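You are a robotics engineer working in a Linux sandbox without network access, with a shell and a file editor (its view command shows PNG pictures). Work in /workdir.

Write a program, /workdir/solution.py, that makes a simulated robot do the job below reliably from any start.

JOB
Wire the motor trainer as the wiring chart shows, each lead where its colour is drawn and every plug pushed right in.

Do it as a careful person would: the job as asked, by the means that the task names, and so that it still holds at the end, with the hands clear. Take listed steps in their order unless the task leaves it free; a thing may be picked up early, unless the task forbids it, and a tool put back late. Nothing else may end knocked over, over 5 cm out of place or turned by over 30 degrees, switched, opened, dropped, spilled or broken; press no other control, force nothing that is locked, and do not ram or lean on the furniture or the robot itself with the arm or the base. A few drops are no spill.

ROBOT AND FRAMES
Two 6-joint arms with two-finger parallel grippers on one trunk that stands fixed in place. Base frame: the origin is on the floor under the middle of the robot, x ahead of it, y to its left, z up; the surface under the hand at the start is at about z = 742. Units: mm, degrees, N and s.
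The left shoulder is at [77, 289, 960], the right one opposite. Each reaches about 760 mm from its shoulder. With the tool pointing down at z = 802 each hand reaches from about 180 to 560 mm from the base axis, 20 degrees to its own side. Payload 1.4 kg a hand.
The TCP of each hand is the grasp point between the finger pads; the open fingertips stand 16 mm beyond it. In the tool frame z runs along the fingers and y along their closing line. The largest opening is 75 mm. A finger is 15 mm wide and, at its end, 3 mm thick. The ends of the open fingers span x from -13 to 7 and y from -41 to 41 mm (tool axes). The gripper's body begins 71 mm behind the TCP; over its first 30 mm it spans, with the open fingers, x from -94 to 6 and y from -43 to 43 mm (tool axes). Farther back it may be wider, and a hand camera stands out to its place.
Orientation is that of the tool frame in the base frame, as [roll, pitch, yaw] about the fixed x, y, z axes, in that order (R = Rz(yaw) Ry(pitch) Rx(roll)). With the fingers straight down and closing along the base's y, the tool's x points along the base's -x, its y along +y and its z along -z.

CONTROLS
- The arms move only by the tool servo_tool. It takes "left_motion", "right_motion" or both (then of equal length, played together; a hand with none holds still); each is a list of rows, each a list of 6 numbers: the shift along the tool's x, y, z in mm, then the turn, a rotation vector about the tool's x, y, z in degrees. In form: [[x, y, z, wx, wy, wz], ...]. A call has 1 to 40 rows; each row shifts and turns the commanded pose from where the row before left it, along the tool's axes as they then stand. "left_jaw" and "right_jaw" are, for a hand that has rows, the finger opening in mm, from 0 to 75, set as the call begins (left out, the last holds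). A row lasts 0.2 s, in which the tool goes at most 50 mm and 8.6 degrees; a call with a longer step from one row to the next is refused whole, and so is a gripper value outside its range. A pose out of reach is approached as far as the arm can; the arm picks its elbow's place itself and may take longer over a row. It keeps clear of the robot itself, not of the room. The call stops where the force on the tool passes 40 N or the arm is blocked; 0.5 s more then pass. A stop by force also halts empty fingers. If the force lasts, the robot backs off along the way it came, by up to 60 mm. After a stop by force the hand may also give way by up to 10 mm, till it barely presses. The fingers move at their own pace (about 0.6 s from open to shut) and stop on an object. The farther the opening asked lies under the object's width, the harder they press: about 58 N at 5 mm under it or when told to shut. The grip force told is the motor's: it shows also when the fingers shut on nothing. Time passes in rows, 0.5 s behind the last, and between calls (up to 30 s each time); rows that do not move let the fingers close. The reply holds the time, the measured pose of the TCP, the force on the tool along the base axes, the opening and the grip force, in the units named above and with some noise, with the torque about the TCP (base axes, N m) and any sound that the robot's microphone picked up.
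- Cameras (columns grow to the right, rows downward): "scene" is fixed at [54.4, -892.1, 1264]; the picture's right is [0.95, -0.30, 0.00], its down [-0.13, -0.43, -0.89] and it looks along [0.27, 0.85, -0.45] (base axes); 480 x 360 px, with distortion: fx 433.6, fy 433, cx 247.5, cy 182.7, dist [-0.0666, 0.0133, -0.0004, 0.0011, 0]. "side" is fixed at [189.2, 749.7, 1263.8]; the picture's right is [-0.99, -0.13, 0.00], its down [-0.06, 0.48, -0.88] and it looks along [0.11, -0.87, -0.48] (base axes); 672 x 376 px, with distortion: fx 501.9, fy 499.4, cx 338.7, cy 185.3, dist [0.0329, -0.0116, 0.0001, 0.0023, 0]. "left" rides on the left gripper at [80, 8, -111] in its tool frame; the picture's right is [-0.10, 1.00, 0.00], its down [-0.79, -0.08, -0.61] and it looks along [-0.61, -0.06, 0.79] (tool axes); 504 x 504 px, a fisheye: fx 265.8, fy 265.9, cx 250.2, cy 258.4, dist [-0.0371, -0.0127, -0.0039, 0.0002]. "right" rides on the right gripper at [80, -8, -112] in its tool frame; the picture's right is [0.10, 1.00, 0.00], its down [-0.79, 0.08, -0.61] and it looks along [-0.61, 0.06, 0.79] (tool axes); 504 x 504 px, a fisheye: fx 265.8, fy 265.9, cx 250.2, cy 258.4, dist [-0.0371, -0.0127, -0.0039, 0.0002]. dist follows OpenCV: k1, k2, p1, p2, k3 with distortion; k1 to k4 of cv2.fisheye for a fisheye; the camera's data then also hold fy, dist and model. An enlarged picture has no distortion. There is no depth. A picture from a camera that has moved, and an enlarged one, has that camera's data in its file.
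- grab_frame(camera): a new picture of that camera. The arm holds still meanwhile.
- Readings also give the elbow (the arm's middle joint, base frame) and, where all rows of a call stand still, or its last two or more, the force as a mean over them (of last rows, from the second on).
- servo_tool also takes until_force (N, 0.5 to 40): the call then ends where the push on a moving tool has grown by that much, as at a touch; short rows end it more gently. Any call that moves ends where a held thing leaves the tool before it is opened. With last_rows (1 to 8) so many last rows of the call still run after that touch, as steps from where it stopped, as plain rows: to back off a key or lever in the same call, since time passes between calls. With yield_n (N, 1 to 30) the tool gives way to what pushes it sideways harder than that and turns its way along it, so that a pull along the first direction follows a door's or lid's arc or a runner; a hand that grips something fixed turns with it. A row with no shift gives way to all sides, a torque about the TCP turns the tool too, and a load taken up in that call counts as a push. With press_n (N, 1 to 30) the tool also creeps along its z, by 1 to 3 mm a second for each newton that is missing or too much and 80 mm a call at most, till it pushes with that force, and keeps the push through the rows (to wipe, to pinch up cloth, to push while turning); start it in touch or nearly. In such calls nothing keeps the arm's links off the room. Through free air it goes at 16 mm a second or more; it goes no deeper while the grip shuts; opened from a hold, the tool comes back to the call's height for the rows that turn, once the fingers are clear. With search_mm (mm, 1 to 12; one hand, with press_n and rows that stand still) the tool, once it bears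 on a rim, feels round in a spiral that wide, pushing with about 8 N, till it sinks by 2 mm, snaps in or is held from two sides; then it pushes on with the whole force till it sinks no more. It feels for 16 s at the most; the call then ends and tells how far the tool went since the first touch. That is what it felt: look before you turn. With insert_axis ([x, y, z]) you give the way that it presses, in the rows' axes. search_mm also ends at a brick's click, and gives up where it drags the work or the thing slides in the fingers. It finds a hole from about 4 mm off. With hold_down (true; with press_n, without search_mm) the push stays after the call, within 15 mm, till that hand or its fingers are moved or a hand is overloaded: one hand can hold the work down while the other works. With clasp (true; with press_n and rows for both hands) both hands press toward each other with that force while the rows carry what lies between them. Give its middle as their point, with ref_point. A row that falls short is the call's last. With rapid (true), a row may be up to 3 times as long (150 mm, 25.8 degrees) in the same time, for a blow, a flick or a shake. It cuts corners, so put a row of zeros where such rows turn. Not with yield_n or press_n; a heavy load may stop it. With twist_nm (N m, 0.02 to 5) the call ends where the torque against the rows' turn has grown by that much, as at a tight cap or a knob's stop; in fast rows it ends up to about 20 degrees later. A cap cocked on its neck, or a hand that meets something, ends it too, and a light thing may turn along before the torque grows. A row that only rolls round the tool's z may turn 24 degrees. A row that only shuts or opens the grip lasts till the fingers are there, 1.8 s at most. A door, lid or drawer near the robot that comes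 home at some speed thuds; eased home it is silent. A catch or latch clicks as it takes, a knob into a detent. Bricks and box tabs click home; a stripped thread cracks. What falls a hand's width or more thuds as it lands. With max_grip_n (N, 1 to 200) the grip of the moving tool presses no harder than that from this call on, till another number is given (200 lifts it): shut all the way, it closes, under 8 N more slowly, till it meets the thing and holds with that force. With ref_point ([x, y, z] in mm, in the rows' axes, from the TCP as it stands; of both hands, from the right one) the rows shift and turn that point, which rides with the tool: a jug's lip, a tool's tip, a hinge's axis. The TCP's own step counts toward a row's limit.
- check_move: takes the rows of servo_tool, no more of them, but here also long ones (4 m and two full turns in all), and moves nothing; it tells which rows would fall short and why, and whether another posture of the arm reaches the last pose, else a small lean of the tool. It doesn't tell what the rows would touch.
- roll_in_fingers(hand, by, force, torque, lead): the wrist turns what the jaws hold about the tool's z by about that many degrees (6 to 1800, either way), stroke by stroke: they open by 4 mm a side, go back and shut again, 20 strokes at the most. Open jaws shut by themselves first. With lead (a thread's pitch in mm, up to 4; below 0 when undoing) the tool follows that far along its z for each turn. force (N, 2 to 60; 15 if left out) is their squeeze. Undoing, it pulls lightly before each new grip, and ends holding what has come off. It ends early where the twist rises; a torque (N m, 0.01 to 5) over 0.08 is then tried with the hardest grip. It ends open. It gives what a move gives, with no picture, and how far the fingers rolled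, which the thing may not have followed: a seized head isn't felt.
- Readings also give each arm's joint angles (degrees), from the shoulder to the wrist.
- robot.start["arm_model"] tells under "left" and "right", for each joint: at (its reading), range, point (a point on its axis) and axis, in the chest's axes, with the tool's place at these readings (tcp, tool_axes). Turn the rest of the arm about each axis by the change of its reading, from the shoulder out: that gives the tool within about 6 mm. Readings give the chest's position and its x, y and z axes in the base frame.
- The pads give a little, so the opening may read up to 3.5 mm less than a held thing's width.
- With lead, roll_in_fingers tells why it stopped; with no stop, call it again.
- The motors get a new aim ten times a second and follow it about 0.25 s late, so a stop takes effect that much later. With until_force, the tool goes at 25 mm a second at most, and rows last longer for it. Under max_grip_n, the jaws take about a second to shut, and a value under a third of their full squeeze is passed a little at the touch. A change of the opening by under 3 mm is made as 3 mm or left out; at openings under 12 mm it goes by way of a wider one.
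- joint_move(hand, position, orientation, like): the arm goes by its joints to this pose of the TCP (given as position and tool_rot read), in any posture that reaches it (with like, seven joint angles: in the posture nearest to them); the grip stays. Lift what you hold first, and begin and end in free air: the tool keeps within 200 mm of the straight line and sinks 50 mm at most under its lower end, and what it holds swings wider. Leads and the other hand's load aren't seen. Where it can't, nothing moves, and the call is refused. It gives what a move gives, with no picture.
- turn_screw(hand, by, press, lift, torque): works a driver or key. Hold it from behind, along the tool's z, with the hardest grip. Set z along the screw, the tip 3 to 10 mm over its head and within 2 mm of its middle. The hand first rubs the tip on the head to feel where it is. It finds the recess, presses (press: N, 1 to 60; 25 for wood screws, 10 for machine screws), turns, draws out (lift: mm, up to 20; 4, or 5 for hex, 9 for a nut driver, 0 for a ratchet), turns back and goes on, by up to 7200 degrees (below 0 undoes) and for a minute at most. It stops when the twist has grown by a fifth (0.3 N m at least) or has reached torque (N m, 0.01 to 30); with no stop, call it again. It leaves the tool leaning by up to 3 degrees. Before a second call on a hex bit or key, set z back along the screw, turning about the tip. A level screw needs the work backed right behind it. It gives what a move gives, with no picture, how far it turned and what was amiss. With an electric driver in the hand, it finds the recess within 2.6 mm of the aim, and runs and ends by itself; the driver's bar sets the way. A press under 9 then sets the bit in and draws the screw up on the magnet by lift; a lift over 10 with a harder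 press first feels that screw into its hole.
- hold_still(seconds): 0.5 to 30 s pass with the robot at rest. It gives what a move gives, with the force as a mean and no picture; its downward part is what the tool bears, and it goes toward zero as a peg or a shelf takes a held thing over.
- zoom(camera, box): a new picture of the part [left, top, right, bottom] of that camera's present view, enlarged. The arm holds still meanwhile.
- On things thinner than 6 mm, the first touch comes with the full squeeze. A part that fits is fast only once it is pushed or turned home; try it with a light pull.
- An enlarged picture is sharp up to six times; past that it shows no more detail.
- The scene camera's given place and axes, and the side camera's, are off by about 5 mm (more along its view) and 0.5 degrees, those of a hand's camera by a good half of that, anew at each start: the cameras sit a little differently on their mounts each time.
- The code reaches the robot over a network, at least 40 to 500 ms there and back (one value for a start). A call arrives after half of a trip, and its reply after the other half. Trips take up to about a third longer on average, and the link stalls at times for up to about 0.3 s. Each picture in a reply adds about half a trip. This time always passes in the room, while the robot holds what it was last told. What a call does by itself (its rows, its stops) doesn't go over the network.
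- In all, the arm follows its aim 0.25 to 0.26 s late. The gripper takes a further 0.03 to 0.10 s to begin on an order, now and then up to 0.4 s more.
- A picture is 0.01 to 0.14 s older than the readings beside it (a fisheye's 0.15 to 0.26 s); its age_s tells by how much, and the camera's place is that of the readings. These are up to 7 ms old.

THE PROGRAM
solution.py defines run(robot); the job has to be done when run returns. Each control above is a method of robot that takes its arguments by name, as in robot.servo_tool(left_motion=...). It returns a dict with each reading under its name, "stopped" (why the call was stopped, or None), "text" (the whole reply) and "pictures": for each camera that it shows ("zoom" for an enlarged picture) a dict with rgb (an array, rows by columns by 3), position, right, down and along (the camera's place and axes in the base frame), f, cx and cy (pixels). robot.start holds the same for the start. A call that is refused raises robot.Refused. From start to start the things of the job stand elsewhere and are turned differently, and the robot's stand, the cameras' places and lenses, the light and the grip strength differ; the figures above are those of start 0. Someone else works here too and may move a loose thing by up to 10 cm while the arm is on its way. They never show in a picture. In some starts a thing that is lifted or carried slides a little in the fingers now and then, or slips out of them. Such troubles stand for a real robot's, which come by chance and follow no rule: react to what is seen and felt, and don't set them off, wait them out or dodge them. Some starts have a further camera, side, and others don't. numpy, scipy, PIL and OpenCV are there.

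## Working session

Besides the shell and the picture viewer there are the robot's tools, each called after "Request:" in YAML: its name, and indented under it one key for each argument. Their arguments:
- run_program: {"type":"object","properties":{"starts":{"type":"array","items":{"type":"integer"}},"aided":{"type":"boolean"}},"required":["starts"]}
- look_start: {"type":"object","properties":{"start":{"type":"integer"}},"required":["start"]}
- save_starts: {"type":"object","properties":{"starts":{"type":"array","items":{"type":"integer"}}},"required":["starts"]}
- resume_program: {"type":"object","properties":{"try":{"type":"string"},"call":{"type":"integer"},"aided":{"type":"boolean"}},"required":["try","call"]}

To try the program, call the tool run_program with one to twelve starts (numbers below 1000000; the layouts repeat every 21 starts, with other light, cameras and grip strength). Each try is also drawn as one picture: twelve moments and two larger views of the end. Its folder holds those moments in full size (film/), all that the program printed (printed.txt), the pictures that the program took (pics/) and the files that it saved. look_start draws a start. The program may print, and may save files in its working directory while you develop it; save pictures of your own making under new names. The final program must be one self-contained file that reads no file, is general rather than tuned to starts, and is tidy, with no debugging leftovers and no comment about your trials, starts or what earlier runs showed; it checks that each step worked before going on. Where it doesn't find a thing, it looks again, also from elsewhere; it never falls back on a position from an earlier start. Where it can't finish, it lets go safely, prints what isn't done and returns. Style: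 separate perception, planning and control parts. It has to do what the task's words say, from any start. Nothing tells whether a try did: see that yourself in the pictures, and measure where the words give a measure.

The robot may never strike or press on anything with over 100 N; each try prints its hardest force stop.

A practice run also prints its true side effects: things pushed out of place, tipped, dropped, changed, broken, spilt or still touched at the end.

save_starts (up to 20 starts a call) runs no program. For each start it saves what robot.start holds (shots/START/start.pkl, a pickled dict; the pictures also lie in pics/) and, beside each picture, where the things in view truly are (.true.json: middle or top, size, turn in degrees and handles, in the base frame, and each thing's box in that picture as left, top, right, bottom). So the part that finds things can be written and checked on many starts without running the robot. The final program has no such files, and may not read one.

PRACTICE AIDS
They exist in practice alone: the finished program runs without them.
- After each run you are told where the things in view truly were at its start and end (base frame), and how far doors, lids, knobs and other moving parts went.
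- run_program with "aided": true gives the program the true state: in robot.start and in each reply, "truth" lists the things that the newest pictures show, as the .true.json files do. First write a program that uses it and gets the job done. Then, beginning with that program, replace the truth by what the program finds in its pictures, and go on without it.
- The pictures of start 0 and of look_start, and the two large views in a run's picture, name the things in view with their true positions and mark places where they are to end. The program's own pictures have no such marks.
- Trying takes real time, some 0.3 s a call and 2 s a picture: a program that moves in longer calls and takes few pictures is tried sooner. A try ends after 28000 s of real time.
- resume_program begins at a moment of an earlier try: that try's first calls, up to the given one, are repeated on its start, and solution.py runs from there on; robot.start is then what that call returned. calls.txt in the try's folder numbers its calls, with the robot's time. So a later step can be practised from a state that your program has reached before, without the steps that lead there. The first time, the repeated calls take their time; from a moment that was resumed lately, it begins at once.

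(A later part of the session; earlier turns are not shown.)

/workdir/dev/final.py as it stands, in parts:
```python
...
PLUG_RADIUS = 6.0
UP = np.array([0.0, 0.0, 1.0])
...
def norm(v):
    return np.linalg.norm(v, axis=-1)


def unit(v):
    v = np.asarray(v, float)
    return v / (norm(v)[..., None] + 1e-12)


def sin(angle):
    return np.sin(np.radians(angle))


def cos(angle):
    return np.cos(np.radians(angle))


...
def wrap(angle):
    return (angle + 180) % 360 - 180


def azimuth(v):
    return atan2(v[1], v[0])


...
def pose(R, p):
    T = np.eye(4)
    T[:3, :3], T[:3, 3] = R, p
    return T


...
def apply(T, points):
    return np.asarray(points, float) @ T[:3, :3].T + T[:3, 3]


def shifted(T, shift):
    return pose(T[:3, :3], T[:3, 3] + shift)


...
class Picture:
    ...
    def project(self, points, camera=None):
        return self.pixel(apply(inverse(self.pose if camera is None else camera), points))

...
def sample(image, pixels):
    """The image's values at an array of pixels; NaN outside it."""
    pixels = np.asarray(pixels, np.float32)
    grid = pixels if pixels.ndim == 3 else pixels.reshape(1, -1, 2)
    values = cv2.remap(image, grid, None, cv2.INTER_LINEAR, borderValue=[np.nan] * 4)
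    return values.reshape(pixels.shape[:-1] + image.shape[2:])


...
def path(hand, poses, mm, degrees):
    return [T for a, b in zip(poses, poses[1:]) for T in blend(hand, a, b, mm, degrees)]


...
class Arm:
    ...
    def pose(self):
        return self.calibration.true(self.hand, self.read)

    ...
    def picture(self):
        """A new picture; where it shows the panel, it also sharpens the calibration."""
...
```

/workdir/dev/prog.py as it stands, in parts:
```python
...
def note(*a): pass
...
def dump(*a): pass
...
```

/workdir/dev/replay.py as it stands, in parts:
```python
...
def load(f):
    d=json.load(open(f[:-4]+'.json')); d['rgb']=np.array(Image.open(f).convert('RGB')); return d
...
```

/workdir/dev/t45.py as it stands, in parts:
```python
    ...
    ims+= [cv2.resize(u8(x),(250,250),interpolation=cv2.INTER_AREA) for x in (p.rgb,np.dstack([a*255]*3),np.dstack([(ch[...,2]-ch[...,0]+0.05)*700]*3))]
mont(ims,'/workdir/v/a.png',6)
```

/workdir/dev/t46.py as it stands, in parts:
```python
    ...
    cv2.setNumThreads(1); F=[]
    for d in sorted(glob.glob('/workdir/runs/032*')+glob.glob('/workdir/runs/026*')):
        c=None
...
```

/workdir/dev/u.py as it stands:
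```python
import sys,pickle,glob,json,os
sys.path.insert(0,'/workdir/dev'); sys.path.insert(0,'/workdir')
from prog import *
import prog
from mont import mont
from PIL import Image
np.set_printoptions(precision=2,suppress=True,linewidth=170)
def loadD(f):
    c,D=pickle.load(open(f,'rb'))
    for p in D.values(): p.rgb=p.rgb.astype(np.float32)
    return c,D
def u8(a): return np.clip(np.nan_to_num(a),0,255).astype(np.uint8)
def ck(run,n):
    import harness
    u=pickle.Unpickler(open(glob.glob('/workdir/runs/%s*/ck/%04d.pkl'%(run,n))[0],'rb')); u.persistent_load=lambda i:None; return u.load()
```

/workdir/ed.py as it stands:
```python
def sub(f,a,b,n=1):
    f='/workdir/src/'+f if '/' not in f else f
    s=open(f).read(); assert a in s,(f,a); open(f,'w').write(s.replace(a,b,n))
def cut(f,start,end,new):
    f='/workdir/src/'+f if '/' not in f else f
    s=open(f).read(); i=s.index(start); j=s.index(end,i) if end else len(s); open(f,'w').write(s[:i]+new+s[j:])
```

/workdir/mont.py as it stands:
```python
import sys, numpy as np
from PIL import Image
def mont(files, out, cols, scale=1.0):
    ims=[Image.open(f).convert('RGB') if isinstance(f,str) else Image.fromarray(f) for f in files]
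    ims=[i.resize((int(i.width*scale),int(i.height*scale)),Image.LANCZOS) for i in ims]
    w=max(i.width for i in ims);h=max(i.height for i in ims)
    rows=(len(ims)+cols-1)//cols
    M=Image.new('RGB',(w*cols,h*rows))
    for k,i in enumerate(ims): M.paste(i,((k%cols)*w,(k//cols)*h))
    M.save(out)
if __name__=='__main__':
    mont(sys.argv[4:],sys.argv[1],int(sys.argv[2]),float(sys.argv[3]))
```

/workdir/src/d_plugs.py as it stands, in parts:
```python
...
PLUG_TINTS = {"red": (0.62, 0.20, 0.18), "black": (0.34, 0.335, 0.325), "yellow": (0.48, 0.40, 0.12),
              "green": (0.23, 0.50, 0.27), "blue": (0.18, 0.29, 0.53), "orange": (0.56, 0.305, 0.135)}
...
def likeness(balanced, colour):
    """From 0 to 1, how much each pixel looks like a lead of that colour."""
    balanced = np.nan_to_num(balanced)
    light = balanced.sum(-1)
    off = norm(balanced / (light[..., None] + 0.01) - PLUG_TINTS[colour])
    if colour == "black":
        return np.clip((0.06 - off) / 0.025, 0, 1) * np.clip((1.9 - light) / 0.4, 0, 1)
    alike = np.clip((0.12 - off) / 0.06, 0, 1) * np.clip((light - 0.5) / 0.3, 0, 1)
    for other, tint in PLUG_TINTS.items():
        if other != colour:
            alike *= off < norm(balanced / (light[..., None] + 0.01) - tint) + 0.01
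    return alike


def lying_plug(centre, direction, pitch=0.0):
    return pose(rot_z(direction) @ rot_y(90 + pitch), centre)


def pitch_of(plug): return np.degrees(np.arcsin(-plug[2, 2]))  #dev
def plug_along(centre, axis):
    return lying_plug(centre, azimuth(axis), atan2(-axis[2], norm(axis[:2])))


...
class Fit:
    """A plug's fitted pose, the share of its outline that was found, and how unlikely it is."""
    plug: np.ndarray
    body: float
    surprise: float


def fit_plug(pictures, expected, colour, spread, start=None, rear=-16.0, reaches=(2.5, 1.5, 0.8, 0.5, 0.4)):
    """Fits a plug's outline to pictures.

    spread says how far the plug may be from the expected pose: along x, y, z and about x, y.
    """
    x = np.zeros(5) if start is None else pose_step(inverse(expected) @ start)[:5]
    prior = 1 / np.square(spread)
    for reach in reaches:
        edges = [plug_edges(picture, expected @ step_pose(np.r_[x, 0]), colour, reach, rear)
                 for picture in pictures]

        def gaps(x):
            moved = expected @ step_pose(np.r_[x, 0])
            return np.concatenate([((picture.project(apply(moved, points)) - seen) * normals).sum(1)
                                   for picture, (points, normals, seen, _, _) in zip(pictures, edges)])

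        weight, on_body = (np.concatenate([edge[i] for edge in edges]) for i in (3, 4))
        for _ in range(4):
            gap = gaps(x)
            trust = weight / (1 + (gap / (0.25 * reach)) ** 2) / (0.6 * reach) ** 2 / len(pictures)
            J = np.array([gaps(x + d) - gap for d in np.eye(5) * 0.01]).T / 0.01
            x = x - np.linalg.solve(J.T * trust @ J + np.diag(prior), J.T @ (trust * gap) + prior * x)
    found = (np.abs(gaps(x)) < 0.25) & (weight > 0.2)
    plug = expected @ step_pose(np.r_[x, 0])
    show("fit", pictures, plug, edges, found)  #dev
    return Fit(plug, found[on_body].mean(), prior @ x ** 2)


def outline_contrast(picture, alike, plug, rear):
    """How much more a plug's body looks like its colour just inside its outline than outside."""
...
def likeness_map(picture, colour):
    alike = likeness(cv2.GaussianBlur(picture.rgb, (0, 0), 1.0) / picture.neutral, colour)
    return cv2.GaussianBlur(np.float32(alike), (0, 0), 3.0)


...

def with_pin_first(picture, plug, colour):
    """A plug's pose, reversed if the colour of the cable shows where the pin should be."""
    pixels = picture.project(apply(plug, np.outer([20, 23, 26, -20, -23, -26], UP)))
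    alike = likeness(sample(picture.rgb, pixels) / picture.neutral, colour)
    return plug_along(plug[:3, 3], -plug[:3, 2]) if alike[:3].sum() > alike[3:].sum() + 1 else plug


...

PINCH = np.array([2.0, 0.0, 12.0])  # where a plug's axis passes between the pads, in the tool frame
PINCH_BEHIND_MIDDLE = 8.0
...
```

```bash
cd /workdir; cat ed.py build.py | head -60; cat > /tmp/e1.py <<'EOF'
import sys; sys.path.insert(0,'/workdir')
from ed import *
# 1 black
sub('d_plugs.py','''    off = norm(balanced / (light[..., None] + 0.01) - PLUG_TINTS[colour])
    if colour == "black":
        return np.clip((0.06 - off) / 0.025, 0, 1) * np.clip((1.9 - light) / 0.4, 0, 1)
''','''    if colour == "black":
        off = norm(balanced - light[..., None] * PLUG_TINTS[colour])
        return np.clip((0.078 - off) / 0.038, 0, 1) * np.clip((1.9 - light) / 0.4, 0, 1)
    off = norm(balanced / (light[..., None] + 0.01) - PLUG_TINTS[colour])
''')
# 2 refine
cut('d_plugs.py','def with_pin_first(','PINCH = np.array','''def cable_at_tip(picture, plug, colour):
    """How much more of the lead's colour shows where the pin should be than behind the plug."""
    pixels = picture.project(apply(plug, np.outer([20, 23, 26, -20, -23, -26], UP)))
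    alike = likeness(sample(picture.rgb, pixels) / picture.neutral, colour)
    return alike[:3].mean() - alike[3:].mean()


def resting_plug(eye, flat, pitch):
    """A plug on the table, with its rear end held up, that looks from an eye like one that lies flat."""
    lift = max(15 * sin(pitch) + PLUG_RADIUS * cos(pitch), 30 * sin(pitch) + 2) - PLUG_RADIUS
    sight = unit(flat[:3, 3] - eye)
    sinking = sight * sin(pitch) / -sight[2]
    along = sinking @ flat[:3, 2]
    axis = sinking + flat[:3, 2] * (np.sqrt(max(0.0, 1 - sinking @ sinking + along ** 2)) - along)
    return plug_along(flat[:3, 3] + sight * lift / sight[2], axis)


def refine_lying_plug(picture, rough, colour):
    """Fits a plug found on the table to a close picture, trying both ways round and several slopes."""
    alike, fits = likeness_map(picture, colour), []
    for reverse, pitch in itertools.product((0, 180), (0, 12, 24, 36, 48, 60)):
        flats = [lying_plug(rough[:3, 3], azimuth(rough[:3, 2]) + reverse + turn) @ pose(np.eye(3), [0, y, z])
                 for turn in (-16, -8, 0, 8, 16) for y in (-2, 0, 2) for z in (-3, 0, 3)]
        plug = max((resting_plug(picture.pose[:3, 3], flat, pitch) for flat in flats),
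                   key=lambda plug: outline_contrast(picture, alike, plug, -16))
        fit = fit_plug([picture], plug, colour, [1.5, 3, 3, 8, 4], reaches=(2, 1.2, 0.8, 0.5))
        fit.surprise += pitch / 10 + reverse / 90 + 12 * max(0.0, cable_at_tip(picture, fit.plug, colour))
        fits.append(fit)
    note("    pitches", [(round(pitch_of(f.plug)), round(f.body, 2), round(f.pin, 2)) for f in fits])  #dev
    return max(fits, key=lambda fit: fit.body + fit.pin / 4 - fit.surprise / 50)


def find_plug_near(picture, plug, colour):
    """A fit to a loose plug that lies near a known pose."""
    alike = likeness_map(picture, colour)
    shifts = [np.array([x, y, 0.0]) for x in range(-9, 10, 3) for y in range(-9, 10, 3)]
    shift = max(shifts, key=lambda shift: outline_contrast(picture, alike, shifted(plug, shift), -16)
                - norm(shift) / 100)
    fits = [fit_plug([picture], start, colour, [2, 3, 1.5, 5, 4], reaches=(4, 2.5, 1.5, 0.8, 0.5))
            for start in (plug, shifted(plug, shift))]
    return fits[1] if fits[1].body > fits[0].body + 0.08 else fits[0]


''')
sub('d_plugs.py','''    """A plug's fitted pose, the share of its outline that was found, and how unlikely it is."""
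    plug: np.ndarray
    body: float
''','''    """A plug's fitted pose, the shares of its body's and its pin's outline that were found, and how unlikely it is."""
    plug: np.ndarray
    body: float
    pin: float
''')
sub('d_plugs.py','Fit(plug, found[on_body].mean(), prior @ x ** 2)','Fit(plug, found[on_body].mean(), found[~on_body].sum() / max(1, (~on_body).sum()), prior @ x ** 2)')
EOF
python3 /tmp/e1.py; python3 build.py; cat dev/t46.py | head -30; ls runs | tail -30
```

```text
def sub(f,a,b,n=1):
    f='/workdir/src/'+f if '/' not in f else f
    s=open(f).read(); assert a in s,(f,a); open(f,'w').write(s.replace(a,b,n))
def cut(f,start,end,new):
    f='/workdir/src/'+f if '/' not in f else f
    s=open(f).read(); i=s.index(start); j=s.index(end,i) if end else len(s); open(f,'w').write(s[:i]+new+s[j:])
import glob,sys,re
src=''.join(open(f).read() for f in sorted(glob.glob('/workdir/src/[a-z]_*.py')))
open('/workdir/dev/prog.py','w').write(src+'\n\ndef note(*a): pass\ndef show(*a,**k): pass\ndef checkpoint(*a): pass\ndef dump(*a): pass\ndef context(**k): pass\ndef setback(*a): pass\ndef true_rise(*a): pass\n')
final=''.join(l for l in src.splitlines(True) if not l.rstrip().endswith('#dev'))
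open('/workdir/dev/final.py','w').write(final)
from u import *
import re
from multiprocessing import Pool
old=prog.likeness
def mk(a,b):
    def lk(bal,colour):
        bal=np.nan_to_num(bal); light=bal.sum(-1); off=norm(bal-light[...,None]*PLUG_TINTS[colour])
        return np.clip((b-off)/(b-a),0,1)*np.clip((1.9-light)/0.4,0,1)
    return lk
V={'old':old,'a':mk(.04,.075),'b':mk(.05,.09),'c':mk(.06,.11)}
def one(f):
    p,plug=pickle.load(open(f,'rb')); p.rgb=p.rgb.astype(np.float32); out=[]
    eye=p.pose[:3,3]; s=plug[:3,3]-eye; rough=lying_plug(eye+s*(748-eye[2])/s[2],azimuth(plug[:3,2]))
    for k,l in V.items():
        prog.likeness=l; ft=refine_lying_plug(p,rough,'black'); out.append((round(ft.body,2),round(prog.pitch_of(ft.plug))))
    return f,out
if __name__=='__main__':
    cv2.setNumThreads(1); F=[]
    for d in sorted(glob.glob('/workdir/runs/032*')+glob.glob('/workdir/runs/026*')):
        c=None
        for l in open(d+'/log.txt'):
            w=l.split()
            if len(w)>3 and w[1]=='==' and w[2]=='plug': c=w[3]
            if len(w)>1 and w[1]=='pitches' and c=='black' and max(map(float,re.findall(r'(\d\.\d+)\)',l)))>0.4: F.append(d+'/fits/%04d.pkl'%int(w[0]))
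    print(len(F))
    with Pool(2) as P: R=P.map(one,F,2)
    A=np.array([r[1] for r in R])[:,:,0]; print(A.mean(0),(A>0.8).mean(0))
    for f,o in R:
        if np.ptp([x[0] for x in o])>0.15 or max(x[0] for x in o)<0.8: print(f[14:].replace('/fits/','@'),o)
026_start105
026_start106
026_start107
026_start108
026_start109
026_start110
026_start111
026_start112
026_start113
026_start115
026_start117
026_start118
027_start108
028_start117
029_start109
030_start109
031_start109
032_start107
032_start108
032_start111
032_start114
032_start116
032_start119
032_start120
032_start121
032_start122
032_start123
032_start124
032_start125
033_start0
```

```bash
cd /workdir/dev; cat > t47.py <<'EOF'
from u import *
import re,time,prog032
from multiprocessing import Pool
def one(a):
    f,c=a
    p,plug=pickle.load(open(f,'rb')); p.rgb=p.rgb.astype(np.float32)
    eye=p.pose[:3,3]; s=plug[:3,3]-eye
    rough=lying_plug(eye+s*(748-eye[2])/s[2],azimuth(plug[:3,2]))
    t=time.time(); n=refine_lying_plug(p,rough,c); t=time.time()-t
    o=prog032.refine_lying_plug(p,rough,c)
    return f,c,[(round(x.body,2),round(prog.pitch_of(x.plug)),round(azimuth(x.plug[:3,2])),round(x.plug[2,3])) for x in (o,n)],round(n.pin,2),t
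if __name__=='__main__':
    cv2.setNumThreads(1); F=[]
    for d in sorted(glob.glob('/workdir/runs/032*')):
        c=None
        for l in open(d+'/log.txt'):
            w=l.split()
            if len(w)>3 and w[1]=='==' and w[2]=='plug': c=w[3]
            if len(w)>1 and w[1]=='pitches': F.append((d+'/fits/%04d.pkl'%int(w[0]),c))
    print(len(F))
    with Pool(2) as P: R=P.map(one,F,2)
    pickle.dump(R,open('/tmp/t47.pkl','wb'))
    print('time',np.mean([r[4] for r in R]))
    A=np.array([r[2] for r in R]); print((A[:,:,0]>0.8).mean(0))
    for f,c,(o,n),pin,t in R:
        if max(o[0],n[0])>0.55 and (min(o[0],n[0])<0.8 or abs(o[1]-n[1])>8 or abs(wrap(o[2]-n[2]))>10): print(f[23:].replace('/fits/','@')[:-4],c,o,n,pin)
EOF
time python3 t47.py | cut -c1-120 | head -70
```

```text
378
time 0.48785444037624137
[0.51 0.56]
107@0029 red (np.float64(0.67), 1, -76, 750) (np.float64(0.67), 1, -76, 750) 0.12
107@0030 red (np.float64(0.72), 2, -77, 750) (np.float64(0.51), 34, -83, 759) 0.65
107@0076 red (np.float64(0.75), 0, 164, 751) (np.float64(0.75), 0, 164, 751) 0.37
107@0360 green (np.float64(0.59), 12, 101, 752) (np.float64(0.59), 12, 101, 753) 0.05
108@0030 red (np.float64(0.7), 9, -84, 752) (np.float64(0.69), 9, -84, 752) 0.13
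108@0542 orange (np.float64(0.75), 10, 61, 751) (np.float64(0.76), 10, 61, 751) 0.07
111@0029 red (np.float64(0.72), 6, -78, 749) (np.float64(0.72), 6, -78, 749) 0.11
111@0030 red (np.float64(0.79), 9, -76, 751) (np.float64(0.82), 6, -77, 750) 0.2
111@0173 black (np.float64(0.63), 35, 37, 762) (np.float64(0.9), 44, 25, 763) 0.5
111@0190 black (np.float64(0.67), 13, 15, 749) (np.float64(0.87), 7, 13, 745) 0.28
111@0193 black (np.float64(0.78), 3, 18, 746) (np.float64(0.79), 4, 18, 746) 0.55
111@0197 black (np.float64(0.5), 0, -171, 748) (np.float64(0.82), 17, 14, 755) 0.42
111@0201 black (np.float64(0.52), 14, 15, 750) (np.float64(0.74), 7, 13, 744) 0.08
111@0208 black (np.float64(0.21), -1, 176, 748) (np.float64(0.64), 15, 13, 751) 0.62
111@0269 yellow (np.float64(0.91), -4, -102, 752) (np.float64(0.83), 21, -94, 754) 0.5
111@0415 green (np.float64(0.75), 2, 148, 750) (np.float64(0.75), 2, 148, 750) 0.47
111@0503 blue (np.float64(0.75), 2, 84, 750) (np.float64(0.8), 8, 81, 752) 0.49
114@0204 black (np.float64(0.53), 34, -8, 762) (np.float64(0.58), 32, -174, 763) 0.01
114@0212 black (np.float64(0.47), 6, -95, 750) (np.float64(0.87), 4, -96, 745) 0.72
114@0213 black (np.float64(0.32), 0, -104, 746) (np.float64(0.95), -3, -100, 745) 0.57
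114@0222 black (np.float64(0.3), 2, -90, 747) (np.float64(0.81), 1, -98, 743) 0.29
114@0223 black (np.float64(0.59), 12, -94, 747) (np.float64(0.67), -2, 83, 745) 0.03
114@0256 black (np.float64(0.72), 3, -97, 746) (np.float64(0.71), 3, -97, 746) 0.04
114@0257 black (np.float64(0.77), 3, -96, 746) (np.float64(0.85), 2, -97, 745) 0.07
114@0291 black (np.float64(0.45), 11, 13, 750) (np.float64(0.67), 11, 7, 749) 0.13
114@0312 black (np.float64(0.69), 2, -97, 748) (np.float64(0.8), 2, -97, 747) 0.48
114@0397 black (np.float64(0.54), 18, -29, 749) (np.float64(0.84), 0, -27, 745) 0.51
114@0412 black (np.float64(0.42), 33, -42, 762) (np.float64(0.79), 1, -28, 743) 0.06
114@0462 black (np.float64(0.55), -4, 1, 747) (np.float64(0.69), -5, 1, 746) 0.1
114@0472 black (np.float64(0.29), -2, -174, 747) (np.float64(0.58), -2, -180, 745) 0.0
114@0492 black (np.float64(0.52), 2, -27, 748) (np.float64(0.68), 24, -21, 755) 0.49
114@0572 black (np.float64(0.53), -7, -1, 747) (np.float64(0.58), 0, 4, 748) 0.03
114@0573 black (np.float64(0.64), -3, -2, 748) (np.float64(0.56), 0, 4, 748) 0.01
116@0029 red (np.float64(0.73), 8, -120, 756) (np.float64(0.64), 19, -121, 757) 0.44
116@0030 red (np.float64(0.61), 23, -120, 757) (np.float64(0.62), 23, -120, 757) 0.43
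116@0101 red (np.float64(0.74), 23, 174, 757) (np.float64(0.6), 24, 175, 756) 0.34
116@0107 red (np.float64(0.56), 8, -8, 751) (np.float64(0.43), 16, 162, 751) 0.04
116@0437 yellow (np.float64(0.73), 1, 24, 750) (np.float64(0.73), 1, 24, 750) 0.1
116@0440 yellow (np.float64(0.84), 1, 24, 751) (np.float64(0.82), 10, 12, 754) 0.53
116@0444 green (np.float64(0.67), 19, 87, 756) (np.float64(0.67), 19, 87, 756) 0.03
116@0730 orange (np.float64(0.76), 21, -32, 758) (np.float64(0.92), 14, -35, 755) 0.41
119@0088 red (np.float64(0.77), 13, 163, 751) (np.float64(0.83), 25, 161, 753) 0.45
120@0029 red (np.float64(0.66), 11, -88, 753) (np.float64(0.65), 11, -88, 753) 0.02
120@0030 red (np.float64(0.7), 11, -86, 753) (np.float64(0.7), 11, -86, 754) 0.1
120@0171 black (np.float64(0.73), 25, 79, 756) (np.float64(0.84), 44, 64, 759) 0.94
120@0200 black (np.float64(0.69), -4, 109, 748) (np.float64(0.69), -3, 108, 748) 0.25
120@0246 black (np.float64(0.48), -2, -180, 746) (np.float64(0.63), 0, -179, 745) 0.0
120@0253 black (np.float64(0.71), 27, 67, 755) (np.float64(0.84), 49, 58, 767) 0.86
120@0260 black (np.float64(0.64), 3, 81, 748) (np.float64(0.75), 9, 78, 751) 0.77
120@0267 black (np.float64(0.54), 38, 62, 764) (np.float64(0.56), 38, 65, 762) 0.4
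120@0300 black (np.float64(0.55), 39, 67, 763) (np.float64(0.88), 48, 58, 767) 0.8
120@0509 green (np.float64(0.67), 19, 89, 757) (np.float64(0.66), 20, 89, 757) 0.24
120@0616 green (np.float64(0.51), 12, 158, 753) (np.float64(0.6), 23, 151, 758) 0.31
120@0758 blue (np.float64(0.7), 26, -6, 755) (np.float64(0.88), 7, -9, 753) 0.48
120@0766 blue (np.float64(0.87), 11, -8, 752) (np.float64(0.68), 27, -2, 756) 0.4
121@0031 red (np.float64(0.68), 12, -71, 753) (np.float64(0.73), 19, -71, 755) 0.05
121@0032 red (np.float64(0.73), 8, -72, 750) (np.float64(0.73), 6, -72, 749) 0.11
121@0218 black (np.float64(0.76), 38, 68, 763) (np.float64(0.92), 44, 64, 764) 0.45
121@0250 black (np.float64(0.75), 3, 66, 747) (np.float64(0.82), 13, 62, 749) 0.55
121@0376 yellow (np.float64(0.68), 18, -142, 756) (np.float64(0.63), 19, -142, 757) 0.73
121@0425 green (np.float64(0.69), 8, 90, 753) (np.float64(0.53), 27, 94, 753) 0.35
121@0426 green (np.float64(0.57), 10, 89, 751) (np.float64(0.55), 11, 89, 752) 0.17
121@0470 green (np.float64(0.79), 25, -143, 755) (np.float64(0.77), 25, -143, 755) 0.63
121@0519 blue (np.float64(0.78), 13, 85, 752) (np.float64(0.79), 12, 85, 752) 0.79
121@0567 blue (np.float64(0.77), 23, -143, 757) (np.float64(0.78), 23, -143, 757) 0.62
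121@0630 orange (np.float64(0.75), 0, 91, 751) (np.float64(0.72), 15, 86, 752) 0.8
122@0030 red (np.float64(0.69), 7, -92, 753) (np.float64(0.69), 7, -92, 753) 0.13
real	2m9.711s
user	4m8.574s
sys	0m6.546s
```

```bash
cd /workdir/dev; cat > t48.py <<'EOF'
from u import *
R=pickle.load(open('/tmp/t47.pkl','rb')); lo,hi=float(sys.argv[1]),float(sys.argv[2]); skip=int(sys.argv[3]); ims=[]
last={}
def show(k,pics,plug,edges,found): last[plug.tobytes()]=(edges,found)
prog.show=show
for f,c,(o,n),pin,t in [r for r in R if lo<r[2][1][0]<=hi][skip:skip+35]:
    p,plug=pickle.load(open(f,'rb')); p.rgb=p.rgb.astype(np.float32)
    eye=p.pose[:3,3]; s=plug[:3,3]-eye
    rough=lying_plug(eye+s*(748-eye[2])/s[2],azimuth(plug[:3,2])); ft=refine_lying_plug(p,rough,c)
    edges,found=last[ft.plug.tobytes()]; im=u8(p.rgb).copy()
    for u,ok in zip(p.project(apply(ft.plug,edges[0][0])),found): cv2.circle(im,tuple(np.int32(u*16)),18,(0,255,255) if ok else (255,0,255),-1,8,4)
    im=cv2.resize(im,(250,250),interpolation=cv2.INTER_AREA); cv2.putText(im,'%s %.2f %.2f p%d'%(f[23:].replace('/fits/0','@')[:-4],ft.body,ft.pin,prog.pitch_of(ft.plug)),(2,14),0,0.45,(255,255,255),1); ims.append(im)
ims+=[0*ims[0]]*(-len(ims)%7)
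Image.fromarray(np.vstack([np.hstack(ims[i:i+7]) for i in range(0,len(ims),7)])).save('/workdir/v/a.png')
EOF
python3 t48.py 0.6 0.8 0
```

```text
(no output)
```

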